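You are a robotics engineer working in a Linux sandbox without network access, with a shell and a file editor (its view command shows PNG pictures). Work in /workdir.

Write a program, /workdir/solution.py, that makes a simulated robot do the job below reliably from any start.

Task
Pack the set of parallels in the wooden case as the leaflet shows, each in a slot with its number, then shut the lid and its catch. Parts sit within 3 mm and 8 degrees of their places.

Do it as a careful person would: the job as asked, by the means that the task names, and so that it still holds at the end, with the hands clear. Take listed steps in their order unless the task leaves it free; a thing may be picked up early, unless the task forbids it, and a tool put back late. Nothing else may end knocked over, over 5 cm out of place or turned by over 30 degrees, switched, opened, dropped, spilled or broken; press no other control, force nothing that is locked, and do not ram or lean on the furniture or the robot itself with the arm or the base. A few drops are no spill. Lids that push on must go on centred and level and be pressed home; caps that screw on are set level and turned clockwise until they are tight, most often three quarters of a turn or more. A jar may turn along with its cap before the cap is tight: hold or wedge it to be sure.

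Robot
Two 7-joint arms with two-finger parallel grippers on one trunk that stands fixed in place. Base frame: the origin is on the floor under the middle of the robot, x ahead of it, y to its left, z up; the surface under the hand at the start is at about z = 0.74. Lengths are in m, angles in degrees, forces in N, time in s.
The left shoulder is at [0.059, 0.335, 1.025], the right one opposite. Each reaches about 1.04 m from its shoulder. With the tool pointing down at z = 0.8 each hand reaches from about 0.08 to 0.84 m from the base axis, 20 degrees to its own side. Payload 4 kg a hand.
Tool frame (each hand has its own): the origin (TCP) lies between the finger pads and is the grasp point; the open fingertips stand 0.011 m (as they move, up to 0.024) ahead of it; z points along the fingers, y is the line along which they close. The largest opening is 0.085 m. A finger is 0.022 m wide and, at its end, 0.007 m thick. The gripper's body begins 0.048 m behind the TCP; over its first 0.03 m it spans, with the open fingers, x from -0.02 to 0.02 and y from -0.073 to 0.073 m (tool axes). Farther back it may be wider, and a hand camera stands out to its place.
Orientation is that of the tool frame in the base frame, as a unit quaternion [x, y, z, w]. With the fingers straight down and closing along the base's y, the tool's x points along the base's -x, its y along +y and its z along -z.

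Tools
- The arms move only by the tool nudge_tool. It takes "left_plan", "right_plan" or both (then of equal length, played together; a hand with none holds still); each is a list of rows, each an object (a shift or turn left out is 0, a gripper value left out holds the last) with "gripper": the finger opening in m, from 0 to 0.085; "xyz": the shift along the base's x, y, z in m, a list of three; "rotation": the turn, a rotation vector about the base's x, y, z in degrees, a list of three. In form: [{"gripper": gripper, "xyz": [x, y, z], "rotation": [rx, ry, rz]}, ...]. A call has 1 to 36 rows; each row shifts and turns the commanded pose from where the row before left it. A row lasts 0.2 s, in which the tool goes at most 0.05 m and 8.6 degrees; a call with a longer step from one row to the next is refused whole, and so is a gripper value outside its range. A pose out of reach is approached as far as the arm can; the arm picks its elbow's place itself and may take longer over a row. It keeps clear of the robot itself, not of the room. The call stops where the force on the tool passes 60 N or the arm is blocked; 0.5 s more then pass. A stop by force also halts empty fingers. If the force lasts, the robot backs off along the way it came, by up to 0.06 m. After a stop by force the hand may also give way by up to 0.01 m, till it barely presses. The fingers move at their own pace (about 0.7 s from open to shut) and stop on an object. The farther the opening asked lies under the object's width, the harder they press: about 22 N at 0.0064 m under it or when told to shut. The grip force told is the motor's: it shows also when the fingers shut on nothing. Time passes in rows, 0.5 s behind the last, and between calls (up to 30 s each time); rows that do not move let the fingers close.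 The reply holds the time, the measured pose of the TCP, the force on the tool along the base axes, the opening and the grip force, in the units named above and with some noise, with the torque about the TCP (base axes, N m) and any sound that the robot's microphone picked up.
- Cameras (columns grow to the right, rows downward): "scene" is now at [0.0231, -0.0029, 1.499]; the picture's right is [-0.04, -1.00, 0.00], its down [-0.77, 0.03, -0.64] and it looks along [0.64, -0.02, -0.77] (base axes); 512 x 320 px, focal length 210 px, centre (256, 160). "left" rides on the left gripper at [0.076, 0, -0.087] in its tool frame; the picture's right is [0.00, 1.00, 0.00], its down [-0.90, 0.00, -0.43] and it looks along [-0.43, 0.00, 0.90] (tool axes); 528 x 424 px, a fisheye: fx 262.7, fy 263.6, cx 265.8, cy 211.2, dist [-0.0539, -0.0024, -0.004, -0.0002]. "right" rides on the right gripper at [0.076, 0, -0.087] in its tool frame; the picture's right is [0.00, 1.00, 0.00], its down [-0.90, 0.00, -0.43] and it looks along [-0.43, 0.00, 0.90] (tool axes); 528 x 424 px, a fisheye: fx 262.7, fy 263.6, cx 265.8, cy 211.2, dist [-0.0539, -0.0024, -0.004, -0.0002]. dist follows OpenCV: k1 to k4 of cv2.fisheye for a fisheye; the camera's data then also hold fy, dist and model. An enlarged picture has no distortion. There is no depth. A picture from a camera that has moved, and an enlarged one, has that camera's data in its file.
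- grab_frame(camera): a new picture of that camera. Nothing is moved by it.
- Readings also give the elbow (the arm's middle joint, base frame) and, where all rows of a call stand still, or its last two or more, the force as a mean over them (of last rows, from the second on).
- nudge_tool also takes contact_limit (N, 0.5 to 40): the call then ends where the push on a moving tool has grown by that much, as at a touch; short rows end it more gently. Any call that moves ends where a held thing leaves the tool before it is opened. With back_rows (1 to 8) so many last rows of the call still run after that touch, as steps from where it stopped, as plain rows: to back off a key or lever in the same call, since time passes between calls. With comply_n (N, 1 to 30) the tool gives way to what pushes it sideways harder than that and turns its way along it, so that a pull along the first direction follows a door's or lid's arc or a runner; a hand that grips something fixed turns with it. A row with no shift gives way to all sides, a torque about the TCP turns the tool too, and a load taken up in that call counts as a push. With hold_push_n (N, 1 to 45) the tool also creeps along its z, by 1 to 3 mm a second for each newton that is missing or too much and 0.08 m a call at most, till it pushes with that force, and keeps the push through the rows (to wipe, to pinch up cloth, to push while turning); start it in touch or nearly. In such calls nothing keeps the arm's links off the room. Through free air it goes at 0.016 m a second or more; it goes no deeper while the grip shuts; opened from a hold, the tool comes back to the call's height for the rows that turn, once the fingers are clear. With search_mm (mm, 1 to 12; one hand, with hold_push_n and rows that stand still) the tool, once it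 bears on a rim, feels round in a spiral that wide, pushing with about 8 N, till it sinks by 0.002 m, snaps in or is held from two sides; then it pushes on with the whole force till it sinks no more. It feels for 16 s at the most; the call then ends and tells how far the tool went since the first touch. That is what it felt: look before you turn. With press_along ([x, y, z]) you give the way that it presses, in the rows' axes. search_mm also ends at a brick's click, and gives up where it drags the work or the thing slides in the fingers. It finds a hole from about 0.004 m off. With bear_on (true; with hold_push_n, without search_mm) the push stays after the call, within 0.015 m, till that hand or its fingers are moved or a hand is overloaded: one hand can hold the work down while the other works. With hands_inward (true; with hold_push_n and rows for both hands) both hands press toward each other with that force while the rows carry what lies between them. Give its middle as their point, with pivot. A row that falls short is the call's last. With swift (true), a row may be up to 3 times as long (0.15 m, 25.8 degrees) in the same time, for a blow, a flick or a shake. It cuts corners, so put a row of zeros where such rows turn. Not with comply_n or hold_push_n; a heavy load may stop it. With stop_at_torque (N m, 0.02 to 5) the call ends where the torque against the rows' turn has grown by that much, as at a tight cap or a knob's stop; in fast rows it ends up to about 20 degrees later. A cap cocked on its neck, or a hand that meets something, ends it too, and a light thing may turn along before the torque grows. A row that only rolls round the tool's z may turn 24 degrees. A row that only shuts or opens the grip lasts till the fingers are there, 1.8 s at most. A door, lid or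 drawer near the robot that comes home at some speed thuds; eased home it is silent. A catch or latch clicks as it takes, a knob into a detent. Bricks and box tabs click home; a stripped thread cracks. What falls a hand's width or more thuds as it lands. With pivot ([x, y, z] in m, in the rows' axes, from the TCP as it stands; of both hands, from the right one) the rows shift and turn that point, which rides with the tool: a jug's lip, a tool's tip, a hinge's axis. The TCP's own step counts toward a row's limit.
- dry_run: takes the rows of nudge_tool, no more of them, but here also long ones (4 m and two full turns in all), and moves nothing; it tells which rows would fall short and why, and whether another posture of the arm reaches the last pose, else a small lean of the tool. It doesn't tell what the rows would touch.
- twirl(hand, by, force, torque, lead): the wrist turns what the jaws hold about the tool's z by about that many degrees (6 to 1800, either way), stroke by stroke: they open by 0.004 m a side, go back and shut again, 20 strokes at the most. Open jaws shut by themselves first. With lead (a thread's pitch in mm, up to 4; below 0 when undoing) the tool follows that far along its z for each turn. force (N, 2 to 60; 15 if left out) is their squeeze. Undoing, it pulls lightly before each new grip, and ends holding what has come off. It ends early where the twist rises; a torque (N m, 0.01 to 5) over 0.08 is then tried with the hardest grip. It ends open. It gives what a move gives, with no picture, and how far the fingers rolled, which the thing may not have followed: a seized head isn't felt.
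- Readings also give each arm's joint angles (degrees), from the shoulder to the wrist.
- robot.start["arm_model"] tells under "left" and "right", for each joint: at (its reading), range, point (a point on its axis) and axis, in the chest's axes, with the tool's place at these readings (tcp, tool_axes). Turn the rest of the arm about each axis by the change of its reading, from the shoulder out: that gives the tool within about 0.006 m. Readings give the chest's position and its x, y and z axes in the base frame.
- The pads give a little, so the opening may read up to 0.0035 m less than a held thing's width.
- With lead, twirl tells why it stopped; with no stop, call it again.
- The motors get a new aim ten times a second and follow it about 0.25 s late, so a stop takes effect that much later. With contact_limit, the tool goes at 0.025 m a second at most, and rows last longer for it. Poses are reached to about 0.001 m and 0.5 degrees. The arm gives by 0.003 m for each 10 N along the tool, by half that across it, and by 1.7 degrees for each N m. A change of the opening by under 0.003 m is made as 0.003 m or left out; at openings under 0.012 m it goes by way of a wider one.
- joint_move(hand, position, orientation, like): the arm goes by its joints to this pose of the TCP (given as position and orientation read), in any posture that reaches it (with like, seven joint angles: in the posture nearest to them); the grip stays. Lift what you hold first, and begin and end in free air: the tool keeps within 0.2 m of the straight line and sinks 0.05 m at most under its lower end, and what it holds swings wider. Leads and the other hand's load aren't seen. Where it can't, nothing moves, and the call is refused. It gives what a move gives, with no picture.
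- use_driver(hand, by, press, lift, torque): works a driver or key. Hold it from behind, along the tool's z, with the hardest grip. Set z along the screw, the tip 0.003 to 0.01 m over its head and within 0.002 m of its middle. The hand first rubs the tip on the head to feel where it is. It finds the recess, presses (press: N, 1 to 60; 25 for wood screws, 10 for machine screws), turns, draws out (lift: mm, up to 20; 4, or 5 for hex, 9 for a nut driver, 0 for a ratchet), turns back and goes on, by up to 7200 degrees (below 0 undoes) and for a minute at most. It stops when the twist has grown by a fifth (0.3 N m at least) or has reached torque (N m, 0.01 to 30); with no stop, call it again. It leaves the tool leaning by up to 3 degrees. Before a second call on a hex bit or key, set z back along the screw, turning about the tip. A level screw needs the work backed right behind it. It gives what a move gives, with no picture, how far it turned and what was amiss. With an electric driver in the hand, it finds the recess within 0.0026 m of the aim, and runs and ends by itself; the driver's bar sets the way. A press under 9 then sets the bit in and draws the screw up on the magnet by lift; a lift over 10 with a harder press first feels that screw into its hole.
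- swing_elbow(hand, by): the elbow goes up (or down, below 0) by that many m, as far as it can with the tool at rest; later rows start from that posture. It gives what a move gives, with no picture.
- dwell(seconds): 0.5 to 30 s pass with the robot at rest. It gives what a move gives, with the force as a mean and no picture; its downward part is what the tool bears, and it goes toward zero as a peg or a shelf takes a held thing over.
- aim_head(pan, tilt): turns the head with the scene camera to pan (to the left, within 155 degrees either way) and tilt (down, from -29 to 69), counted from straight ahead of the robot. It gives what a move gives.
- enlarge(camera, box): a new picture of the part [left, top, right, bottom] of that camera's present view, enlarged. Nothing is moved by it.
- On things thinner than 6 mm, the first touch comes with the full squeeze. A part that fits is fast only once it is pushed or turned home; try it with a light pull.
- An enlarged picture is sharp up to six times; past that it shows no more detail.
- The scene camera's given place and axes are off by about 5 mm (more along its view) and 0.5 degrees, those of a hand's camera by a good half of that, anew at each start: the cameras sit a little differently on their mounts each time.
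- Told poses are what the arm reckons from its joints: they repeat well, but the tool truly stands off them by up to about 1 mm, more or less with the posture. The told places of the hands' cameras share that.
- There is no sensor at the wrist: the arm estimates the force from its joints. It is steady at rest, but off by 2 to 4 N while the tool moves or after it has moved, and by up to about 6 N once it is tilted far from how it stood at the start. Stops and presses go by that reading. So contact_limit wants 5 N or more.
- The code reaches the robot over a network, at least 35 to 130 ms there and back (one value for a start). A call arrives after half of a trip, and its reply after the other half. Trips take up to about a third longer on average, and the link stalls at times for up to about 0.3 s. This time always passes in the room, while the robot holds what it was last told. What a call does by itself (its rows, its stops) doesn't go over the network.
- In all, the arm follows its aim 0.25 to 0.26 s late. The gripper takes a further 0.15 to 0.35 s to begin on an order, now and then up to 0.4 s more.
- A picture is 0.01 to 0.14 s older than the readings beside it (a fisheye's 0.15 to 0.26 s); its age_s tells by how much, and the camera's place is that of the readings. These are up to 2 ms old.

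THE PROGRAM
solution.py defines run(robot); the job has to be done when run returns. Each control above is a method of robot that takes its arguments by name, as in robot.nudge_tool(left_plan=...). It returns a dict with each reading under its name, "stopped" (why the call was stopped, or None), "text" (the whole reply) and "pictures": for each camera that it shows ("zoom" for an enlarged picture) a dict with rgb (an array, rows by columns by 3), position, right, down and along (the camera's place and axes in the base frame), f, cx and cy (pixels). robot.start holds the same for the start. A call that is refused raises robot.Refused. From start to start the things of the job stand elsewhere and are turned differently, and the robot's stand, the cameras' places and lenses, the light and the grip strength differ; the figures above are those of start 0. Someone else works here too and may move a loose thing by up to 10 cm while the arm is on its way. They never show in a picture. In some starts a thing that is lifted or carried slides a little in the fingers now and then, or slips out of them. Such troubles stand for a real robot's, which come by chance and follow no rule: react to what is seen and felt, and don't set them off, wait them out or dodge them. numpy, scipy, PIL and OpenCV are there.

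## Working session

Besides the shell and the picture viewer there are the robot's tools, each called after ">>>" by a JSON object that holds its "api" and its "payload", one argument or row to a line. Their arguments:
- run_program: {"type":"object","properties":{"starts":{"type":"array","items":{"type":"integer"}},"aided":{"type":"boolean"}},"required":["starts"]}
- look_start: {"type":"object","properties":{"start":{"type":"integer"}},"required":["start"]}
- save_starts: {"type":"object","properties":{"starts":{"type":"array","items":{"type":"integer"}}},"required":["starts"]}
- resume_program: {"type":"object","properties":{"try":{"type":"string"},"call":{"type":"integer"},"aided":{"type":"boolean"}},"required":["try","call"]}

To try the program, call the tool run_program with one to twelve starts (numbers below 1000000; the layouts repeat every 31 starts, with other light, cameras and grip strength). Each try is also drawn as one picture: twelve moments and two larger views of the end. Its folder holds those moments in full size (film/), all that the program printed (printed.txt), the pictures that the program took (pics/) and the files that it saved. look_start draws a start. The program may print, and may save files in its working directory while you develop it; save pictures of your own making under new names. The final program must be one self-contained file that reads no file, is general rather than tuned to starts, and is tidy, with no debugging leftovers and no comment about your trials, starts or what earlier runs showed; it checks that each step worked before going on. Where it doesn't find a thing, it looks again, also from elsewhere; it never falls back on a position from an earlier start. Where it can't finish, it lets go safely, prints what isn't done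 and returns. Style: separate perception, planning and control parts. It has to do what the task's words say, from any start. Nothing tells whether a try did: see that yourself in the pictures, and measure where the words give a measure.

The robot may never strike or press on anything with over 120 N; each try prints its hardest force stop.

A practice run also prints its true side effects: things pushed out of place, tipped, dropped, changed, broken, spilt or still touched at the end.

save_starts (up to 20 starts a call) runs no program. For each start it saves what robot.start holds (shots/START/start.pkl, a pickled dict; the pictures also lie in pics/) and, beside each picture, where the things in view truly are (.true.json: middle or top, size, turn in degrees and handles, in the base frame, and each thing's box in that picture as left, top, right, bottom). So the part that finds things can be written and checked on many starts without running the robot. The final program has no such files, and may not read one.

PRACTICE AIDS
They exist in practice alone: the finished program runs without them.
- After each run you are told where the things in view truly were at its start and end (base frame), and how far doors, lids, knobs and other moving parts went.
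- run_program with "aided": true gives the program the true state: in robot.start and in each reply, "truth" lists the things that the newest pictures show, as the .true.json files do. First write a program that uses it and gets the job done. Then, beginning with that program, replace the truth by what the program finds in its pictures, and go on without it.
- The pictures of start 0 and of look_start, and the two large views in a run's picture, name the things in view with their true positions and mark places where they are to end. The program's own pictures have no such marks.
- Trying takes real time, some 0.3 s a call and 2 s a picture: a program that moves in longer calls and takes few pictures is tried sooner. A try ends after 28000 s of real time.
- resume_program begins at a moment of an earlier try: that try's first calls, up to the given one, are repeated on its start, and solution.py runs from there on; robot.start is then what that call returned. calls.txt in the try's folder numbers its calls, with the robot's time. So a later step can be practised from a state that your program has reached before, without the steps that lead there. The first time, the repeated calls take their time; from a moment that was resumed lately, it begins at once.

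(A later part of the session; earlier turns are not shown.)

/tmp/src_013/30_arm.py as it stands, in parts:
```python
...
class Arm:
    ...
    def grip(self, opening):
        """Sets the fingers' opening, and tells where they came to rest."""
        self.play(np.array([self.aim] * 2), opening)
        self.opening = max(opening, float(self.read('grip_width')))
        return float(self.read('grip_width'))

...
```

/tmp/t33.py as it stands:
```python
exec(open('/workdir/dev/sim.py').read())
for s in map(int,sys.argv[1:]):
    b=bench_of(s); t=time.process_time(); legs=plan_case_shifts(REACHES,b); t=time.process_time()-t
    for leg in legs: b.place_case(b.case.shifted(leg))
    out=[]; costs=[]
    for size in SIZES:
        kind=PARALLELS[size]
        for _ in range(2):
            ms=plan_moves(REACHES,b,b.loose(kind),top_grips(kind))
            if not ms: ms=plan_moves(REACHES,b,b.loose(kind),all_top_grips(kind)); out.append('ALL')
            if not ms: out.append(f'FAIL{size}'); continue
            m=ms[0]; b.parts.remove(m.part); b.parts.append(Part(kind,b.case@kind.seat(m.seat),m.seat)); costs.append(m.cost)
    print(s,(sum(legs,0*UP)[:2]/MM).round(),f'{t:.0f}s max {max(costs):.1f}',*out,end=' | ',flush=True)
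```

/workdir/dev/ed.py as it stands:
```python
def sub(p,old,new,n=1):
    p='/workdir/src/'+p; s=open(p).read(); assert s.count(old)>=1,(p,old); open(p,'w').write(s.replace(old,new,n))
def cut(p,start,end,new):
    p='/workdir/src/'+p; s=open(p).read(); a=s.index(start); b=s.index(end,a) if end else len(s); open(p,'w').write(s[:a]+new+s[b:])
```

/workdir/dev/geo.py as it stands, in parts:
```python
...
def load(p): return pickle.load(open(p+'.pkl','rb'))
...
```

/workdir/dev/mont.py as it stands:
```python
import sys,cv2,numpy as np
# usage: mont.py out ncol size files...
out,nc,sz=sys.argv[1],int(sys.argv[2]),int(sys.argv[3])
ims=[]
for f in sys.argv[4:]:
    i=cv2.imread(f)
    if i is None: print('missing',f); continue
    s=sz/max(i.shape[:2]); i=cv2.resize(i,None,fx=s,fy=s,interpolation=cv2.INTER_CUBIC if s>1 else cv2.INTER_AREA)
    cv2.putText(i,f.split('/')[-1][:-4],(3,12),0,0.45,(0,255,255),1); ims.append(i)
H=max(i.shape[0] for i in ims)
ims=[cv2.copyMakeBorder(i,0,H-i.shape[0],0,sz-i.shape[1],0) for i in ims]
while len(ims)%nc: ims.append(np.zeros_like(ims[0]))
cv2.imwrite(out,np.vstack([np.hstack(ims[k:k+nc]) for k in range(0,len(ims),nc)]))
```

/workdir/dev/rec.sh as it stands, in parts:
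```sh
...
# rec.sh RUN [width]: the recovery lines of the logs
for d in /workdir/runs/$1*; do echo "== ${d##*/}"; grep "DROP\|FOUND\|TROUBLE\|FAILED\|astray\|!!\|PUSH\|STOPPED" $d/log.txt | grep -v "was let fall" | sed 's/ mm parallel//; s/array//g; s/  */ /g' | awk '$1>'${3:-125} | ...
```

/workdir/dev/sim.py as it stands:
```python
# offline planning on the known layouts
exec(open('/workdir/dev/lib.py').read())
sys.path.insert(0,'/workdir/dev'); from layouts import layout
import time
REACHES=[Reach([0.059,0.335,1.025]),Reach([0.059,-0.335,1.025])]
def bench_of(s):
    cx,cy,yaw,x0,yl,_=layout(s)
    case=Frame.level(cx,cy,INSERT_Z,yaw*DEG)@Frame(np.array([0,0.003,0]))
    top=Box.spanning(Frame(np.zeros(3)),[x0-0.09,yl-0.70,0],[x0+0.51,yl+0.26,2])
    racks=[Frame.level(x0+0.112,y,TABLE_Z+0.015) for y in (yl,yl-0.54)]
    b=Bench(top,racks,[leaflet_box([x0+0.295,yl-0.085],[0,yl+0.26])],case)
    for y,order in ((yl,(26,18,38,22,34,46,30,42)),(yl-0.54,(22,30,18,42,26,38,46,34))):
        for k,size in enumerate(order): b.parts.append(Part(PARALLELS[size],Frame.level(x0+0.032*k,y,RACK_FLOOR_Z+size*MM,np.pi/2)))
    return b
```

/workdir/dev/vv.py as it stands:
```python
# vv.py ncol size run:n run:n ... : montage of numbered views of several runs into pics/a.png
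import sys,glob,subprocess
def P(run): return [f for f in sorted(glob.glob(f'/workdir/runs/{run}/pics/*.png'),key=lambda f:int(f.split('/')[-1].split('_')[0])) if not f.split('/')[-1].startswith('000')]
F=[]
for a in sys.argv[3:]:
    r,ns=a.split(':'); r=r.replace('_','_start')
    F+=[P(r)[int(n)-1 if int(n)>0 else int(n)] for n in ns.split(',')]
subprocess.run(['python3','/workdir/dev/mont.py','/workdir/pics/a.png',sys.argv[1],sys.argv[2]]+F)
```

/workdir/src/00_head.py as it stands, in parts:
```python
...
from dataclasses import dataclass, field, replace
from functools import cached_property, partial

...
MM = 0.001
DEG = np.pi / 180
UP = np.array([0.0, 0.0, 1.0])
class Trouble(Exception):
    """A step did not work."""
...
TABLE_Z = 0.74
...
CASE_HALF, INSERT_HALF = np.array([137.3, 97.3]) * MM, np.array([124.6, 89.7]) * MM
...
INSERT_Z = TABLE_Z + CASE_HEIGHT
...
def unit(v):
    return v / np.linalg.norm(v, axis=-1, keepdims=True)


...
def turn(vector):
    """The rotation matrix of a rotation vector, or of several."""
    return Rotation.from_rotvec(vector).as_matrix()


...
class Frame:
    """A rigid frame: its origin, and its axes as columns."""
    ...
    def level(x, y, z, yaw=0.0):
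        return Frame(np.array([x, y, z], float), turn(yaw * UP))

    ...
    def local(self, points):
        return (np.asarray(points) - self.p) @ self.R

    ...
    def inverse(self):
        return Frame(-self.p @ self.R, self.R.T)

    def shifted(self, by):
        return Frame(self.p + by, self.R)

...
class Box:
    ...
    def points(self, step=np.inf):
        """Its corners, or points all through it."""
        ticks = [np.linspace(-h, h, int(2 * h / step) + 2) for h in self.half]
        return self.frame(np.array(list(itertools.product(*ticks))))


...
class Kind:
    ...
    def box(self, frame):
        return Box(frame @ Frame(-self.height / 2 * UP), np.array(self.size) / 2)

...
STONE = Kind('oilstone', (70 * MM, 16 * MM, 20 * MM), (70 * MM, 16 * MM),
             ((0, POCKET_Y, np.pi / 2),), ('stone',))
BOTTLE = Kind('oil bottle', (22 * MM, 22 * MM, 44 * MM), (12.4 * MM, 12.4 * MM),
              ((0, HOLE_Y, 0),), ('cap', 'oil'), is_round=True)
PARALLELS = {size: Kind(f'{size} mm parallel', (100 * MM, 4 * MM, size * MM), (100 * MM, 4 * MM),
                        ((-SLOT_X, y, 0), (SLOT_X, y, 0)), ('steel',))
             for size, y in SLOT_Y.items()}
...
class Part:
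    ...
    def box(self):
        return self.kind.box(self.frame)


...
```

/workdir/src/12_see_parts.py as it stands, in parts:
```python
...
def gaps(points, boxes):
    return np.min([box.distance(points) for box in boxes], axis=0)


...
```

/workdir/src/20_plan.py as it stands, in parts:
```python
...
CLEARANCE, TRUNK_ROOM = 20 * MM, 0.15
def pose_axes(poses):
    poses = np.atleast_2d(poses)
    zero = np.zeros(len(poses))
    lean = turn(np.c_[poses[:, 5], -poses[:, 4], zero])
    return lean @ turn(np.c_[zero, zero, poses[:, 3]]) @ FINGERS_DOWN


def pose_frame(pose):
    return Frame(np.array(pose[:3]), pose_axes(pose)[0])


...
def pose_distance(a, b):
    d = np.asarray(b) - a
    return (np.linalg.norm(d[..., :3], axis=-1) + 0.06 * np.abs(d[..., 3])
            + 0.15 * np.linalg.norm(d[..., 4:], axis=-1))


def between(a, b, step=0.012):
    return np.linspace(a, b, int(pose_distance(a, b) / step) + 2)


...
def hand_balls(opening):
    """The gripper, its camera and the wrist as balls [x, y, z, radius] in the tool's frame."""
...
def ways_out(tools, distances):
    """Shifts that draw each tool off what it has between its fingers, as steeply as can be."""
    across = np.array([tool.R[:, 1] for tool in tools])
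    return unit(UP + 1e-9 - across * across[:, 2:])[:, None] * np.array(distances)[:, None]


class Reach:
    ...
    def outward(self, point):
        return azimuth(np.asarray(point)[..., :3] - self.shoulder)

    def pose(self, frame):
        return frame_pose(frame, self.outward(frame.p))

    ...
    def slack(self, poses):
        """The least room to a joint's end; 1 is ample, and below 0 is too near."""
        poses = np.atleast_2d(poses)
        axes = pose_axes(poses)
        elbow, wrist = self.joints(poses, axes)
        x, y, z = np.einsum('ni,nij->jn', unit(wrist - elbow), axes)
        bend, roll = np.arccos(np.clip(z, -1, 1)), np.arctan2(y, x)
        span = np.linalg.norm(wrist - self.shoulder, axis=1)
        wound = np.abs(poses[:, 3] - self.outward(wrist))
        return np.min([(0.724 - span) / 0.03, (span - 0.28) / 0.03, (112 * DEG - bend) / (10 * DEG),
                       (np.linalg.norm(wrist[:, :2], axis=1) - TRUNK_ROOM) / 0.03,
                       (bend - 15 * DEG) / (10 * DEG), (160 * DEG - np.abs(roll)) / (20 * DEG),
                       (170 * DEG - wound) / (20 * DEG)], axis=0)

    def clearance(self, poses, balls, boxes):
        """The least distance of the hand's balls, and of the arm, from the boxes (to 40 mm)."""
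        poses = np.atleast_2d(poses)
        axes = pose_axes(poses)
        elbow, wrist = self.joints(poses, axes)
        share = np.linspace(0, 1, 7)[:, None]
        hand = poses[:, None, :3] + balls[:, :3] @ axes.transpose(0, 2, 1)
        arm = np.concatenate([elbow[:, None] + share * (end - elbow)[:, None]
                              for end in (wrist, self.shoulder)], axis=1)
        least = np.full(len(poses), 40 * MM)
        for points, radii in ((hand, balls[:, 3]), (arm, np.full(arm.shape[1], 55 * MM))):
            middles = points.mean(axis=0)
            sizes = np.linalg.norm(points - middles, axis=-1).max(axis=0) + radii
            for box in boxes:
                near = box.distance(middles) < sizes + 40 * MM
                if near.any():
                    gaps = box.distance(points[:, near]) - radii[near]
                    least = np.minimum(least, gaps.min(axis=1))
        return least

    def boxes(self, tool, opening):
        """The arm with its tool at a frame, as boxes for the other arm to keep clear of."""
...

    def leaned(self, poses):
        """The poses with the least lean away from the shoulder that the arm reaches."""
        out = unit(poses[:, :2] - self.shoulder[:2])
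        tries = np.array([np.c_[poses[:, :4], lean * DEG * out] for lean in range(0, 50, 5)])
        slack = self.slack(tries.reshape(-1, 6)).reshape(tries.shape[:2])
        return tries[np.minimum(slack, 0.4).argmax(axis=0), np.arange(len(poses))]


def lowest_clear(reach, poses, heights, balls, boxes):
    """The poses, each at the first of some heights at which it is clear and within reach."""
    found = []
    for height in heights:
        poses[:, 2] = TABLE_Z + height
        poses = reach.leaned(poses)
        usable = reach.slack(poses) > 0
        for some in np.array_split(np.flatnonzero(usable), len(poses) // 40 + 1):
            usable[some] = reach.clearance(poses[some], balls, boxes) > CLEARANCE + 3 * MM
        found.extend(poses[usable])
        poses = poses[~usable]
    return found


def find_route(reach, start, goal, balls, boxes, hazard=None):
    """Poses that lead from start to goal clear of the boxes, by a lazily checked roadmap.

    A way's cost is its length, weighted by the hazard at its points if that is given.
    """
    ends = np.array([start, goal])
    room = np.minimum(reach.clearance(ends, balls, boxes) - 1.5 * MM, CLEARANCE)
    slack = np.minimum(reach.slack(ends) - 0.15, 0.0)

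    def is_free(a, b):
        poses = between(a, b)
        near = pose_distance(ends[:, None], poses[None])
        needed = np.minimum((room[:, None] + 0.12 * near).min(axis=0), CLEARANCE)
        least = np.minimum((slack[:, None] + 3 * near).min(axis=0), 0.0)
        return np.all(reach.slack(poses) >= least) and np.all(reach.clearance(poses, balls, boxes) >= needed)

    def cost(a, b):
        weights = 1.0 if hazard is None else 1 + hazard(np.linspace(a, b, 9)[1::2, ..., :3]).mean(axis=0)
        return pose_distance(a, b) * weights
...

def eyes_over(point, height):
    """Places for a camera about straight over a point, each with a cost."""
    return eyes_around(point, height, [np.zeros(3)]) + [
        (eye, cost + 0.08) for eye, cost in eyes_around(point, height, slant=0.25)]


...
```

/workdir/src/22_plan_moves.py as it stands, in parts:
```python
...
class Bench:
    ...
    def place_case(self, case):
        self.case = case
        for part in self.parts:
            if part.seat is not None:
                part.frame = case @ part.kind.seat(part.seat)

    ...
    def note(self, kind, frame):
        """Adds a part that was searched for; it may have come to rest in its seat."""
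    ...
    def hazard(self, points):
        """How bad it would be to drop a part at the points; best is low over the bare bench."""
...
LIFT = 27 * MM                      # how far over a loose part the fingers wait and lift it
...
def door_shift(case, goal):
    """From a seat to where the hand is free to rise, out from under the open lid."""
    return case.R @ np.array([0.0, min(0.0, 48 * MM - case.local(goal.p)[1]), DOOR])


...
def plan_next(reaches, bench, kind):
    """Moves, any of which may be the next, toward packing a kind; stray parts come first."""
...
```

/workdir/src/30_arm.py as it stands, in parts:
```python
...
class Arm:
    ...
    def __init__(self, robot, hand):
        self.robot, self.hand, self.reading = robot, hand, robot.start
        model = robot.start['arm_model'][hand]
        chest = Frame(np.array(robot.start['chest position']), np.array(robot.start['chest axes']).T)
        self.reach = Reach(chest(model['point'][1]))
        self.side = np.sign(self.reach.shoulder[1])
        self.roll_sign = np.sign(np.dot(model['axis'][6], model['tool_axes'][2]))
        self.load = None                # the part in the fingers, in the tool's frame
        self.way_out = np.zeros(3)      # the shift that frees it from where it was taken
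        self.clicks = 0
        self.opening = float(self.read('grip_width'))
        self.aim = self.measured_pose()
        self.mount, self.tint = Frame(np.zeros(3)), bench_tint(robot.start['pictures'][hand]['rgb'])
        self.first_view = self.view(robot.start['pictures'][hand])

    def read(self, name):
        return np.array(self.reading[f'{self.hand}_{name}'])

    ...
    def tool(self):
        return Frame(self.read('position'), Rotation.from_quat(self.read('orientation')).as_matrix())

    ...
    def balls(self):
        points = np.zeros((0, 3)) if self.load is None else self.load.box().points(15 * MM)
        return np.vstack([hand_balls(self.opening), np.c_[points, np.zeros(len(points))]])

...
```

```bash
cd /workdir && grep -h "DROP\|FOUND" runs/019_*/log.txt | sed 's/ mm parallel//; s/array//g; s/  */ /g' | cut -c1-230 | head -70
```

```text
 88.4 v013 FOUND oilstone near [ 0.871 -0.1793] 4 (([ 0.8647, -0.1741, 0.76 ]), ([0., 0., 1.]), 0) TRUE []
 109.9 v017 FOUND oil bottle near [0.5799 0.3874] 4 (([0.569 , 0.3768, 0.784 ]), ([-0., -0., 1.]), -21) TRUE []
 123.5 v018 DROP oil bottle 0.18 [0.587 0.277 0.862] case [ 0.037 -0.255 0.094]
 131.7 v022 FOUND oil bottle near [0.5872 0.2769] 4 (([0.634 , 0.4046, 0.751 ]), ([-1., 0., 0.]), 61) TRUE []
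 167.0 v024 DROP 46 0.56 [0.613 0.061 0.859] case [ 0.022 -0.039 0.091]
 194.5 v028 FOUND 46 near [0.6131 0.0613] 4 (([0.6185, 0.1616, 0.742 ]), ([ 0., 1., -0.]), -30) TRUE [([0.629, 0.181, 0.742], -30.0, 90), ([0.728, -0.245, 0.77], -90.0, 0)]
 236.0 v033 FOUND 46 near [0.54 0.417] 4 (([0.5395, 0.4171, 0.742 ]), ([ 0., 1., -0.]), 0) TRUE [([0.539, 0.44, 0.742], 0.0, 90), ([0.728, -0.245, 0.77], -90.0, 0)]
 308.0 v042 DROP 46 0.7 [0.814 0.013 0.895] case [-0.177 0.02 0.127]
 325.0 v046 FOUND 46 near [0.8142 0.0129] 4 (([0.942 , 0.0631, 0.742 ]), ([ 0., -1., -0.]), 31) TRUE [([0.567, -0.057, 0.783], 2.0, 0), ([0.953, 0.043, 0.742], -149.0, 90)]
 340.0 v047 DROP 42 0.38 [0.725 0.126 0.851] case [-0.094 -0.098 0.083]
 360.9 v051 FOUND 42 near [0.7253 0.126 ] 4 (([0.7279, 0.1861, 0.782 ]), ([0., 0., 1.]), -68) TRUE [([0.727, 0.185, 0.761], -68.0, 0), ([0.632, -0.245, 0.768], -90.0, 0)]
 449.7 v066 DROP 38 0.56 [ 0.874 -0.045 0.944] case [-0.234 0.079 0.176]
 461.7 v070 FOUND 38 near [ 0.8736 -0.0449] 4 (([ 0.9563, -0.0108, 0.742 ]), ([-0., 1., -0.]), -113) TRUE [([0.6, 0.295, 0.766], -90.0, 0), ([0.974, -0.019, 0.744], -113.0, 88)]
 481.8 v071 DROP 38 0.81 [ 0.562 -0.01 0.855] case [0.076 0.031 0.087]
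 509.7 v075 FOUND 38 near [ 0.5621 -0.0103] 4 (([0.5724, 0.0048, 0.77 ]), ([-0., 1., -0.]), -12) TRUE [([0.576, 0.023, 0.77], -12.0, 90), ([0.974, -0.019, 0.744], -113.0, 88)]
 631.6 v098 FOUND 34 near [0.5649 0.0089] 4 None TRUE [([0.664, 0.295, 0.764], -90.0, 0)]
 656.2 v103 FOUND 34 near [0.5229 0.1402] 4 None TRUE [([0.664, 0.295, 0.764], -90.0, 0)]
 690.9 v108 FOUND 34 near [0.4936 0.5249] 4 None TRUE [([0.664, 0.295, 0.764], -90.0, 0)]
 733.6 v114 FOUND 34 near [0.544 0.525] 4 None TRUE [([0.664, 0.295, 0.764], -90.0, 0)]
 748.0 v118 FOUND 34 near [0.7938 0.5235] 4 None TRUE [([0.664, 0.295, 0.764], -90.0, 0)]
 781.8 v124 FOUND 34 near [0.6309 0.52 ] 4 None TRUE [([0.664, 0.295, 0.764], -90.0, 0)]
 802.8 v129 FOUND 34 near [ 0.8643 -0.1972] 4 None TRUE [([0.664, 0.295, 0.764], -90.0, 0)]
 832.0 v134 FOUND 34 near [ 0.5782 -0.0243] 4 (([0.5672, 0.0381, 0.7742]), ([-0.01, -1. , 0.09]), 5) TRUE [([0.664, 0.295, 0.764], -90.0, 0)]
 919.9 v146 FOUND 34 near [0.565 0.0088] 4 (([0.5666, 0.0092, 0.8053]), ([ 0., -0., 1.]), 3) TRUE [([0.664, 0.295, 0.764], -90.0, 0)]
 978.9 v156 FOUND 34 near [0.5655 0.0104] 4 (([0.5716, 0.0048, 0.7728]), ([ 0., 1., -0.]), -7) TRUE [([0.664, 0.295, 0.764], -90.0, 0)]
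 81.3 v013 FOUND oilstone near [ 0.5342 -0.334 ] 4 (([ 0.5388, -0.3302, 0.76 ]), ([-0., 0., 1.]), 174) TRUE []
 109.0 v017 FOUND oil bottle near [0.5744 0.4485] 4 (([0.5604, 0.4337, 0.784 ]), ([-0., 0., 1.]), -120) TRUE []
 156.8 v025 DROP oilstone 0.11 [ 0.547 -0.294 0.849] case [ 0.04 -0.284 0.081]
 166.3 v029 FOUND oilstone near [ 0.5471 -0.2936] 4 (([ 0.5389, -0.3295, 0.76 ]), ([-0., -0., 1.]), -5) TRUE []
 88.1 v013 FOUND oilstone near [ 0.8798 -0.2179] 4 (([ 0.8787, -0.2106, 0.76 ]), ([ 0., -0., 1.]), 50) TRUE []
 113.2 v017 FOUND oil bottle near [0.5473 0.4453] 4 (([0.5348, 0.4059, 0.784 ]), ([-0., 0., 1.]), -142) TRUE []
 124.7 v018 DROP oil bottle 0.31 [0.575 0.249 0.872] case [ 0.019 -0.202 0.104]
 135.7 v022 FOUND oil bottle near [0.5752 0.2487] 4 (([0.6821, 0.3508, 0.751 ]), ([-1., 0., 0.]), 22) TRUE []
 153.8 v023 DROP 46 0.79 [0.509 0.028 0.863] case [0.067 0.024 0.095]
 175.3 v027 FOUND 46 near [0.5092 0.0277] 4 (([0.5082, 0.0347, 0.77 ]), ([-0., 1., -0.]), -27) TRUE [([0.519, 0.056, 0.77], -27.0, 90), ([0.678, -0.245, 0.77], -90.0, 0)]
 210.4 v032 FOUND 46 near [0.54 0.417] 4 (([0.5381, 0.4172, 0.742 ]), ([-0., -1., 0.]), 180) TRUE [([0.538, 0.441, 0.742], 0.0, 90), ([0.678, -0.245, 0.77], -90.0, 0)]
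 251.0 v037 FOUND 46 near [0.54 0.417] 4 (([0.54 , 0.4168, 0.742 ]), ([0., 1., 0.]), -1) TRUE [([0.54, 0.441, 0.742], -1.0, 90), ([0.678, -0.245, 0.77], -90.0, 0)]
 324.7 v046 DROP 42 0.13 [ 0.698 -0.223 0.866] case [-0.146 0.255 0.098]
 336.3 v050 FOUND 42 near [ 0.6985 -0.2229] 4 (([ 0.7115, -0.2448, 0.7829]), ([-0. , 0.65, 0.76]), 90) TRUE [([0.5, -0.003, 0.781], -5.0, 0), ([0.633, -0.231, 0.767], -90.0, 55)]
 361.4 v055 FOUND 38 near [ 0.6467 -0.2444] 4 (([ 0.6558, -0.2448, 0.7831]), ([0.01, 0.14, 0.99]), 90) TRUE [([0.546, 0.295, 0.766], -90.0, 13), ([0.65, -0.245, 0.766], -90.0, 16)]
 388.6 v060 FOUND 38 near [ 0.6551 -0.2448] 4 (([ 0.6521, -0.2304, 0.7729]), ([0.01, 0.91, 0.42]), 91) TRUE [([0.546, 0.295, 0.766], -90.0, 13), ([0.651, -0.245, 0.766], -90.0, 19)]
 433.3 v065 FOUND 38 near [ 0.653 -0.2319] 4 (([ 0.6885, -0.2442, 0.7911]), ([ 0. , -0.27, 0.96]), -90) TRUE [([0.546, 0.295, 0.766], -90.0, 13), ([0.652, -0.237, 0.756], -83.0, 90)]
 459.7 v070 FOUND 38 near [0.5496 0.2946] 4 (([0.5402, 0.4185, 0.7402]), ([-0.01, 0.9 , -0.43]), 0) TRUE [([0.546, 0.295, 0.766], -90.0, 13), ([0.652, -0.237, 0.756], -83.0, 90)]
 475.2 v071 DROP 34 -1 [0.614 0.295 0.82 ] case [-0.014 -0.253 0.052]
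 485.2 v075 FOUND 34 near [0.6138 0.2947] 4 (([0.5425, 0.2946, 0.784 ]), ([0.01, 0.14, 0.99]), -90) TRUE [([0.614, 0.295, 0.764], -90.0, 0)]
 785.7 v136 DROP 26 0.32 [ 0.825 -0.114 0.846] case [-0.259 0.14 0.078]
 802.1 v140 FOUND 26 near [ 0.825 -0.1138] 4 (([ 0.853 , -0.1622, 0.742 ]), ([-0., -1., -0.]), -76) TRUE [([0.486, 0.295, 0.76], -90.0, 0), ([0.839, -0.166, 0.742], -76.0, 90)]
 820.9 v141 DROP 26 0.66 [0.624 0.108 0.847] case [-0.041 -0.064 0.079]
 845.3 v145 FOUND 26 near [0.6242 0.1075] 4 (([0.612 , 0.1684, 0.7585]), ([ 0.32, -0.93, -0.19]), -59) TRUE [([0.601, 0.163, 0.761], -58.0, 103), ([0.839, -0.166, 0.742], -76.0, 90)]
 92.5 v013 FOUND oilstone near [ 0.759 -0.1227] 4 (([ 0.7585, -0.1215, 0.76 ]), ([ 0., -0., 1.]), 69) TRUE []
 119.8 v017 FOUND oil bottle near [0.5173 0.5326] 4 (([0.5112, 0.5199, 0.784 ]), ([-0., 0., 1.]), 38) TRUE []
 250.0 v040 DROP 46 0.94 [0.703 0.024 0.866] case [-0.072 0.048 0.098]
 272.2 v044 FOUND 46 near [0.7033 0.0238] 4 (([0.7085, 0.0133, 0.77 ]), ([ 0., -1., 0.]), 160) TRUE [([0.717, 0.035, 0.77], 160.0, 90), ([0.678, -0.195, 0.77], -90.0, 0)]
 387.8 v060 DROP 42 0.22 [ 0.532 -0.16 0.97 ] case [0.027 0.28 0.202]
 411.4 v064 FOUND 42 near [ 0.5323 -0.1598] 4 (([ 0.6219, -0.093 , 0.742 ]), ([-0., 1., -0.]), 9) TRUE [([0.71, 0.345, 0.768], -90.0, 0), ([0.619, -0.072, 0.742], 9.0, 90)]
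 431.0 v065 DROP 42 0.15 [0.69 0.255 0.841] case [ 0.021 -0.164 0.073]
 442.1 v069 FOUND 42 near [0.6897 0.2554] 4 (([0.7187, 0.2988, 0.756 ]), ([ 0. , -0.95, 0.32]), 51) TRUE [([0.735, 0.287, 0.749], -129.0, 69), ([0.619, -0.072, 0.742], 9.0, 90)]
 498.0 v074 FOUND 42 near [0.5412 0.4999] 4 (([0.5379, 0.4922, 0.742 ]), ([ 0., -1., -0.]), -1) TRUE [([0.538, 0.472, 0.742], 178.0, 90), ([0.619, -0.072, 0.742], 9.0, 90)]
 556.0 v079 FOUND 42 near [0.54 0.501] 4 (([0.5394, 0.5013, 0.742 ]), ([-0., 1., 0.]), -180) TRUE [([0.54, 0.481, 0.742], 180.0, 90), ([0.619, -0.072, 0.742], 9.0, 90)]
 788.1 v104 DROP 26 0.27 [ 0.519 -0.14 0.988] case [0.046 0.266 0.221]
 813.7 v108 FOUND 26 near [ 0.5188 -0.1402] 4 (([ 0.5475, -0.2262, 0.7536]), ([-0., 1., 0.]), 89) TRUE [([0.486, 0.345, 0.76], -90.0, 0), ([0.534, -0.226, 0.756], -91.0, 90)]
 87.5 v013 FOUND oilstone near [ 0.6135 -0.2976] 4 (([ 0.6089, -0.297 , 0.76 ]), ([-0., 0., 1.]), -33) TRUE []
 107.5 v017 FOUND oil bottle near [0.506 0.3512] 4 (([0.5004, 0.2989, 0.784 ]), ([-0., 0., 1.]), 4) TRUE []
 154.0 v025 DROP oilstone 0.04 [ 0.616 -0.24 0.902] case [0.067 0.326 0.134]
 164.1 v029 FOUND oilstone near [ 0.6161 -0.2404] 4 (([ 0.5994, -0.2828, 0.76 ]), ([-0., 0., 1.]), 148) TRUE []
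 217.7 v037 DROP 46 -1 [ 0.727 -0.198 0.824] case [-0.045 0.28 0.056]
 233.6 v041 FOUND 46 near [ 0.7272 -0.1979] 4 (([ 0.7277, -0.1952, 0.793 ]), ([ 0., -0., 1.]), 89) TRUE [([0.696, 0.345, 0.77], -90.0, 0), ([0.728, -0.195, 0.77], -90.0, 0)]
 290.5 v049 DROP 46 0.29 [0.734 0.181 0.846] case [-0.04 -0.099 0.078]
 309.9 v053 FOUND 46 near [0.7337 0.1812] 4 None TRUE [([0.725, 0.256, 0.79], 7.0, 90), ([0.616, 0.008, 0.783], 178.0, 0)]
 326.7 v058 FOUND 46 near [0.7186 0.2881] 4 (([0.6647, 0.3409, 0.7862]), ([-0.03, -0.56, 0.83]), 91) TRUE [([0.725, 0.256, 0.79], 7.0, 90), ([0.616, 0.008, 0.783], 178.0, 0)]
```

```bash
cd /workdir && export OMP_NUM_THREADS=1
python3 - <<'E'
exec(open('dev/ed.py').read())
cut('20_plan.py','    def leaned(self, poses):','def eyes_over','''    def leaned(self, poses):
        """The poses, leaned away from the shoulder by as little more as the arm needs."""
        out = np.c_[0 * poses[:, :4], unit(poses[:, :2] - self.shoulder[:2])]
        tries = poses + np.arange(0, 50, 5)[:, None, None] * DEG * out
        slack = self.slack(tries.reshape(-1, 6)).reshape(tries.shape[:2])
        return tries[np.minimum(slack, 0.4).argmax(axis=0), np.arange(len(poses))]


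def lowest_clear(reach, poses, heights, balls, boxes):
    """The poses, each at the first of some heights at which it is clear and within reach."""
    found = []
    for height in heights:
        poses[:, 2] = TABLE_Z + height
        tries = reach.leaned(poses)
        usable = reach.slack(tries) > 0
        for first in range(0, len(tries), 40):
            usable[first:first + 40] &= reach.clearance(tries[first:first + 40], balls, boxes) > CLEARANCE + 3 * MM
        found.extend(tries[usable])
        poses = poses[~usable]
        if usable.all():
            break
    return found


def cheapest_way(nodes, cost, is_free):
    """The way from the first node to the second, or None; steps are checked only as needed."""
    lengths = pose_distance(nodes[:, None], nodes)
    near = lengths <= np.sort(lengths, axis=1)[:, :45][:, -1:]
    pairs = np.argwhere(near | near.T)
    graph = csr_array((cost(*nodes[pairs.T]) + 0.01, tuple(pairs.T)))
    for _ in range(400):
        onward, path = dijkstra(graph, indices=1, return_predecessors=True)[1], [0]
        while path[-1] > 1 or len(path) == 1:
            path.append(onward[path[-1]])
        if path[-1] != 1:
            return None
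        blocked = [(b, a) for a, b in zip(path, path[1:]) if not is_free(tuple(nodes[a]), tuple(nodes[b]))]
        if not blocked:
            return list(nodes[path])
        graph[tuple(np.transpose(blocked))] = np.inf
    return None


def find_route(reach, start, goal, balls, boxes, hazard=None):
    """Poses that lead from start to goal clear of the boxes, by a roadmap.

    A way's cost is its length, weighted by the hazard at its points if that is given.
    """
    ends = np.array([start, goal])
    room = np.minimum(reach.clearance(ends, balls, boxes) - 1.5 * MM, CLEARANCE)
    slack = np.minimum(reach.slack(ends) - 0.15, 0.0)

    @cache
    def is_free(a, b):
        poses = between(a, b)
        near = pose_distance(ends[:, None], poses[None])
        needed = np.minimum((room[:, None] + 0.12 * near).min(axis=0), CLEARANCE)
        least = np.minimum((slack[:, None] + 1.5 * near).min(axis=0), 0.0)
        return np.all(reach.slack(poses) >= least) and np.all(reach.clearance(poses, balls, boxes) >= needed)

    def cost(a, b):
        weights = 1.0 if hazard is None else 1 + hazard(np.linspace(a, b, 9)[1::2, ..., :3]).mean(axis=0)
        return pose_distance(a, b) * weights

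    def shortened(way):
        if len(way) < 2:
            return []
        sums = np.cumsum(cost(np.array(way[:-1]), np.array(way[1:])))
        k = next((k for k in range(len(way) - 1, 1, -1)
                  if cost(way[0], way[k]) < 1.1 * sums[k - 1] and is_free(tuple(way[0]), tuple(way[k]))), 1)
        return [way[k]] + shortened(way[k:])

    if is_free(tuple(start), tuple(goal)) and (hazard is None or pose_distance(start, goal) < 0.12):
        return [goal]
    backs = -pose_axes(ends)[:, :, 2]
    exits = [end + np.r_[length * way, 0, 0, 0] for length in (0.015, 0.035, 0.07, 0.14, 0.25)
             for end, way in zip([*ends, *ends], [UP, UP, *unit(backs + 0.01)])]
    exits += list(reach.leaned(np.array(exits) * [1, 1, 1, 1, 0, 0]))
    nodes = [start, goal] + [pose for pose, free in zip(exits, reach.clearance(exits, balls, boxes)) if free > min(room)]
    lowest, random = (balls[:, 2] + balls[:, 3]).max() + CLEARANCE, np.random.default_rng(1)
    low = [] if hazard is None else [(400, 0.1, (5, 20, 35, 60, 130, 240))]
    for count, spread, heights in low + [(50, 0.1, (100, 180, 260)), (80, 0.15, (240, 320)), (150, 0.2, (60, 190, 330))] * 2:
        poses = start + random.uniform(-0.1, 1.1, (count, 1)).clip(0, 1) * (goal - start)
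        poses[:, [0, 1, 3]] += random.normal(0, spread, (count, 3)) * [1.3, 0.6, 4]
        poses[:, 4:] *= random.uniform(-0.5, 1.5, (count, 1)).clip(0, 1)
        nodes += lowest_clear(reach, poses[np.lexsort((poses[:, 0], poses[:, 1] // 0.1))],
                              lowest + np.array(heights) * MM, balls, boxes)
        way = cheapest_way(np.array(nodes), cost, is_free)
        if way:
            return shortened(way)
    raise Trouble('no clear way for the arm')


''')
sub('00_head.py','from functools import cached_property, partial','from functools import cache, cached_property, partial')
E
cat > /tmp/t40.py <<'E'
exec(open('/workdir/dev/sim.py').read())
rng=np.random.default_rng(int(sys.argv[1]))
def balls_of(opening,kind=None,grip=None):
    if kind is None: return hand_balls(opening)
    pts=kind.box(grip.tool.inverse()).points(15*MM); return np.vstack([hand_balls(opening),np.c_[pts,0*pts[:,0]]])
def R(reach,a,g,balls,boxes,hz=None):
    t=time.process_time()
    try: r=len(find_route(reach,a,g,balls,boxes,hz))
    except Trouble: r='NO'
    return f'{r}/{time.process_time()-t:.1f}'
rest=lambda r:np.array([0.42,0.48*np.sign(r.shoulder[1]),TABLE_Z+0.33,0,0,0])
for i in range(int(sys.argv[2])):
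    s=int(rng.integers(31)); b=bench_of(s)
    b.place_case(b.case.shifted(np.array([min(0,0.66-b.case.p[0]),0,0])))
    kind=[PARALLELS[46],PARALLELS[22],BOTTLE,STONE][i%4]
    b.parts=[p for p in b.parts if p.kind is not kind]
    while True:
        f=Frame.level(rng.uniform(.45,.8),rng.uniform(-.4,.45),TABLE_Z if i%3 else INSERT_Z,rng.uniform(0,7))@Frame(kind.size[1]/2*UP,turn([np.pi/2,0,0]))
        if gaps(kind.box(f).points(0.01),b.boxes()[1:]).min()>-1e-6 and (i%3 or np.abs(b.case.local(kind.box(f).points())[:,:2]/CASE_HALF).max()<1): break
    b.note(kind,f); t=time.time()
    try:
        m=plan_next(REACHES,b,kind)[0]; o=m.onward; t=time.time()-t; g,k=m.reach,o.reach
        out=ways_out([m.start@m.grip.tool],[LIFT])[0,0]; p0=g.pose(m.start.shifted(out)@m.grip.tool); p1=g.pose(m.goal@m.grip.tool)
        r=[R(g,rest(g),p0,balls_of(m.grip.opening),b.boxes())]; b.parts.remove(m.part)
        r.append(R(g,p0,p1,balls_of(m.grip.width,kind,m.grip),b.boxes(),b.hazard))
        out=ways_out([o.start@o.grip.tool],[LIFT])[0,0]; q0=k.pose(o.start.shifted(out)@o.grip.tool); q1=k.pose(o.start@o.grip.tool)
        r.append(R(k,rest(k),q0,balls_of(o.grip.opening),b.boxes()+g.boxes(pose_frame(p1),m.grip.width)+[kind.box(m.goal)]))
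        p2=p1-np.r_[40*MM*pose_frame(p1).R[:,2],0,0,0]
        r.append(R(g,p2,rest(g),balls_of(m.grip.opening),b.boxes()+k.boxes(pose_frame(q1),o.grip.width)+[kind.box(m.goal)]))
        r.append(R(k,q1,k.pose(o.goal.shifted(door_shift(b.case,o.goal))@o.grip.tool),balls_of(o.grip.width,kind,o.grip),b.boxes(),b.hazard))
        print(s,kind.name[:6],f.p[:2].round(2),round(m.cost,1),m.goal.p.round(2),*r,round(t))
    except Trouble as e: print(s,kind.name[:6],f.p.round(2),e,round(gaps(kind.box(f).points(0.01),b.boxes(without=b.parts[-1])[1:]).min(),3),round(time.time()-t,1))
E
python3 /tmp/t40.py 1 12 & python3 /tmp/t40.py 2 12 > /tmp/o2; wait; cat /tmp/o2
```

```text
14 46 mm  [0.59 0.07] 3.0 [0.6  0.2  0.84] 1/0.0 1/0.4 2/0.1 1/0.0 2/0.5 1
15 22 mm  [ 0.5  -0.06] 3.7 [ 0.44 -0.1   0.84] 3/0.4 2/0.4 2/0.1 2/0.1 3/0.4 2
15 oil bo [0.79 0.04] 1.6 [0.6  0.   0.89] 1/0.0 2/0.3 1/0.0 2/0.1 1/0.3 1
8 oilsto [ 0.62 -0.17] 3.4 [0.52 0.   0.84] 1/0.0 NO/2.8 3/0.3 2/0.1 1/0.4 2
25 46 mm  [0.53 0.14] 3.0 [0.6  0.2  0.84] 1/0.0 1/0.3 2/0.2 1/0.0 1/0.4 2
20 22 mm  [ 0.79 -0.27] 3.4 [ 0.44 -0.2   0.84] 1/0.0 4/0.4 2/0.1 1/0.0 3/0.6 1
10 oil bo [ 0.67 -0.08] 2.0 [ 0.44 -0.2   0.84] 3/0.8 5/0.8 2/0.1 1/0.0 4/0.6 2
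27 oilsto [ 0.5  -0.08] 3.8 [ 0.44 -0.1   0.84] 1/0.0 2/0.3 3/0.1 1/0.0 5/0.7 2
14 46 mm  [0.65 0.43] 3.1 [0.6  0.2  0.84] 1/0.0 3/0.4 2/0.1 1/0.0 2/0.5 1
20 22 mm  [0.65 0.02] 3.3 [0.44 0.1  0.84] 3/0.6 1/0.3 1/0.0 2/0.1 1/0.3 2
24 oil bo [ 0.47 -0.07  0.75] the oil bottle is out of reach 0.009 0.2
17 oilsto [ 0.47 -0.36] 2.8 [ 0.44 -0.2   0.84] 2/0.0 3/0.3 2/0.1 1/0.0 2/0.4 2
25 46 mm  [ 0.68 -0.04] 2.8 [0.6  0.2  0.84] 3/0.5 1/0.4 1/0.0 2/0.3 1/0.4 1
8 22 mm  [0.77 0.   0.74] the 22 mm parallel is out of reach 0.021 0.1
21 oil bo [ 0.75 -0.03  0.75] the oil bottle is out of reach 0.029 0.3
3 oilsto [ 0.7  -0.01] 3.3 [ 0.44 -0.1   0.84] 3/0.2 NO/2.9 1/0.0 NO/1.8 2/0.3 1
9 46 mm  [0.58 0.43] 3.4 [0.44 0.2  0.84] 1/0.0 3/0.4 2/0.1 2/0.0 3/0.4 1
25 22 mm  [ 0.49 -0.38] 3.6 [ 0.44 -0.2   0.84] 2/0.0 2/0.3 2/0.2 1/0.0 4/0.6 2
11 oil bo [0.61 0.02] 1.3 [0.6  0.2  0.84] 1/0.0 1/0.3 2/0.2 1/0.0 1/0.3 2
3 oilsto [0.63 0.4 ] 3.2 [0.44 0.2  0.84] 1/0.0 3/0.4 2/0.1 1/0.0 4/0.6 1
1 46 mm  [ 0.46 -0.15] 2.7 [ 0.44 -0.2   0.84] 2/0.1 4/0.6 3/0.1 1/0.0 3/0.5 1
17 22 mm  [0.58 0.04] 3.3 [ 0.52 -0.1   0.84] 3/0.4 1/0.3 1/0.0 2/0.1 1/0.3 2
26 oil bo [ 0.66 -0.16] 1.2 [ 0.6  -0.2   0.84] 1/0.0 2/0.3 1/0.0 1/0.0 1/0.3 2
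4 oilsto [ 0.79 -0.35] 4.1 [ 0.6  -0.2   0.96] 2/0.1 3/0.3 2/0.1 1/0.0 1/0.4 1
```

```bash
cd /workdir && export OMP_NUM_THREADS=1 && sed -e "s/except Trouble: r='NO'/except Trouble: r='NO'; print('   ',a.round(2),g.round(2),'out',round(reach.outward(a),2),round(reach.outward(g),2),'slack',reach.slack([a,g]).round(2),'room',reach.clearance([a,g],balls,boxes).round(3),'along',reach.slack(np.linspace(a,g,9)).round(1),reach.clearance(np.linspace(a,g,9),balls,boxes).round(3))/" /tmp/t40.py > /tmp/t41.py; python3 /tmp/t41.py 1 4 | tail -2 & python3 /tmp/t41.py 2 4 > /tmp/o2; wait; tail -3 /tmp/o2
```

```text
    [ 0.62 -0.16  0.82  0.05  0.26  0.01] [ 0.51  0.02  0.85  0.63  0.63 -0.52] out -0.72 -0.61 slack [0.9  1.69] room [0.007 0.04 ] along [ 0.9  2.5  2.3  1.1 -0.  -1.1 -0.6  0.6  1.7] [0.007 0.024 0.029 0.031 0.034 0.039 0.04  0.04  0.04 ]
8 oilsto [ 0.62 -0.17] 3.4 [0.52 0.   0.84] 1/0.0 NO/2.7 3/0.3 2/0.1 1/0.3 2
    [ 0.69 -0.    0.82  0.    0.26  0.  ] [ 0.42 -0.09  0.85  0.63  0.63 -0.52] out -0.49 -0.86 slack [2.39 1.75] room [0.027 0.026] along [ 2.4  2.7  1.6  0.6 -0.4 -1.  -0.3  0.7  1.7] [ 0.027  0.028  0.03   0.021 -0.    -0.013 -0.     0.001  0.026]
    [ 0.4  -0.07  0.87  0.63  0.63 -0.52] [0.42 0.48 1.07 0.   0.   0.  ] out -0.86 0.38 slack [1.16 3.27] room [0.026 0.04 ] along [ 1.2  0.3 -1.3  0.2  1.8  3.3  4.5  4.2  3.3] [0.026 0.02  0.024 0.03  0.04  0.04  0.04  0.04  0.04 ]
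3 oilsto [ 0.7  -0.01] 3.3 [ 0.44 -0.1   0.84] 3/0.2 NO/2.8 1/0.0 NO/1.7 2/0.3 1
```

```bash
cd /workdir && export OMP_NUM_THREADS=1 && python3 - <<'E'
import pickle,glob
s=pickle.load(open(glob.glob('shots/*/start.pkl')[0],'rb')); print(s['arm_model']['left']['range'])
exec(open('dev/ed.py').read())
cut('20_plan.py','        x, y, z = np.einsum','    def clearance','''        forearm = unit(wrist - elbow)
        x, y, z = np.einsum('ni,nij->jn', forearm, axes)
        bend, roll = np.arccos(np.clip(z, -1, 1)), np.arctan2(y, x)
        planes = unit(np.cross(forearm, [self.shoulder - elbow, axes[:, :, 2]]) + 1e-9)
        twist = np.arccos(np.clip(np.sum(planes[0] * planes[1], axis=1), -1, 1))
        span = np.linalg.norm(wrist - self.shoulder, axis=1)
        wound = np.abs(poses[:, 3] - self.outward(wrist))
        return np.min([(0.724 - span) / 0.03, (span - 0.28) / 0.03,
                       (np.linalg.norm(wrist[:, :2], axis=1) - TRUNK_ROOM) / 0.03,
                       (112 * DEG - bend) / (10 * DEG), (bend - 15 * DEG) / (10 * DEG),
                       (125 * DEG - twist) / (20 * DEG), (160 * DEG - np.abs(roll)) / (20 * DEG),
                       (170 * DEG - wound) / (20 * DEG)], axis=0)

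''')
E
python3 /tmp/t41.py 1 12 & python3 /tmp/t41.py 2 12 > /tmp/o2; wait; cat /tmp/o2; grep -h '!!' runs/019_start0/log.txt | tail -5 | cut -c1-200
```

```text
[[-175.0, 175.0], [-126.0, 126.0], [-175.0, 175.0], [2.0, 145.0], [-175.0, 175.0], [-117.0, 117.0], [-175.0, 175.0]]
14 46 mm  [0.59 0.07] 3.0 [0.6  0.2  0.84] 1/0.0 1/0.4 2/0.1 1/0.0 2/0.5 1
15 22 mm  [ 0.5  -0.06] 3.8 [ 0.44 -0.2   0.84] 3/0.4 3/0.3 2/0.1 2/0.1 3/0.4 2
15 oil bo [0.79 0.04] 1.6 [0.6  0.   0.89] 1/0.0 2/0.3 1/0.0 2/0.1 1/0.3 1
8 oilsto [ 0.62 -0.17] 3.3 [0.6  0.1  0.84] 1/0.0 1/0.4 2/0.1 1/0.0 2/0.4 2
25 46 mm  [0.53 0.14] 3.0 [0.6  0.2  0.84] 1/0.0 1/0.4 2/0.2 1/0.0 1/0.5 2
20 22 mm  [ 0.79 -0.27] 3.4 [ 0.44 -0.2   0.84] 1/0.0 4/0.5 2/0.1 1/0.0 5/0.5 1
10 oil bo [ 0.67 -0.08] 2.0 [ 0.44 -0.2   0.84] 3/1.0 5/1.0 2/0.1 1/0.0 4/0.8 2
27 oilsto [ 0.5  -0.08] 3.9 [ 0.44 -0.2   0.84] 1/0.0 4/0.5 3/0.2 1/0.0 3/0.9 2
14 46 mm  [0.65 0.43] 3.1 [0.6  0.2  0.84] 1/0.0 3/0.5 2/0.1 1/0.0 2/0.6 1
20 22 mm  [0.65 0.02] 3.4 [ 0.44 -0.1   0.84] 3/0.8 5/1.0 1/0.0 1/0.0 3/0.5 2
24 oil bo [ 0.47 -0.07  0.75] the oil bottle is out of reach 0.009 0.2
17 oilsto [ 0.47 -0.36] 2.8 [ 0.44 -0.2   0.84] 2/0.1 3/0.3 2/0.1 1/0.0 2/0.4 2
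25 46 mm  [ 0.68 -0.04] 2.8 [0.6  0.2  0.84] 3/0.5 1/0.4 1/0.0 2/0.3 1/0.4 1
8 22 mm  [0.77 0.   0.74] the 22 mm parallel is out of reach 0.021 0.1
21 oil bo [ 0.75 -0.03  0.75] the oil bottle is out of reach 0.029 0.3
3 oilsto [ 0.7  -0.01] 3.2 [ 0.6  -0.1   0.89] 3/0.2 1/0.3 2/0.1 2/0.2 1/0.3 2
9 46 mm  [0.58 0.43] 3.4 [0.44 0.2  0.84] 1/0.0 3/0.4 2/0.1 2/0.0 3/0.5 1
25 22 mm  [ 0.49 -0.38] 3.7 [ 0.44 -0.2   0.84] 2/0.0 2/0.4 2/0.2 1/0.0 4/0.8 2
11 oil bo [0.61 0.02] 1.3 [0.6  0.2  0.84] 1/0.0 1/0.4 2/0.3 1/0.0 1/0.4 2
3 oilsto [0.63 0.4 ] 3.2 [0.44 0.2  0.84] 1/0.0 3/0.5 2/0.2 1/0.0 4/0.7 1
1 46 mm  [ 0.46 -0.15] 2.7 [ 0.44 -0.2   0.84] 2/0.1 4/0.9 3/0.1 1/0.0 3/0.6 1
17 22 mm  [0.58 0.04] 3.4 [ 0.52 -0.1   0.84] 3/0.5 1/0.4 1/0.0 2/0.1 1/0.4 2
26 oil bo [ 0.66 -0.16] 1.2 [ 0.6  -0.2   0.84] 1/0.0 2/0.3 1/0.0 1/0.0 1/0.3 2
4 oilsto [ 0.79 -0.35] 4.1 [ 0.6  -0.2   0.96] 2/0.1 3/0.4 2/0.1 1/0.0 1/0.5 1
 308.0 v042 !! right None ['heard: thud'] False [ 27.4  61.1  10.1  40.6 -11.2  49.6   4.2]
 449.7 v066 !! right None ['heard: thud'] False [20.  61.9  3.1 32.6 -3.5 50.5  4.6]
 993.5 v156 !! right None [] OUT OF REACH [  68.5   84.4  113.2   76.7   90.1 -106.4 -175.4]
 997.2 v156 !! right None [] OUT OF REACH [  69.8   81.7  108.    77.1   94.  -101.8 -175. ]
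 999.2 v156 !! right None [] OUT OF REACH [  69.6   80.2  108.8   75.8   95.1 -102.9 -175.6]
```

```bash
cd /workdir && export OMP_NUM_THREADS=1 && python3 dev/vv.py 4 400 019_21:47,48,49,50 019_7:50,51,52,53 019_5:50,51,52,53; (python3 /tmp/t33.py $(seq 0 30) > /tmp/o33 2>&1 &)
```

```text
(no output)
```

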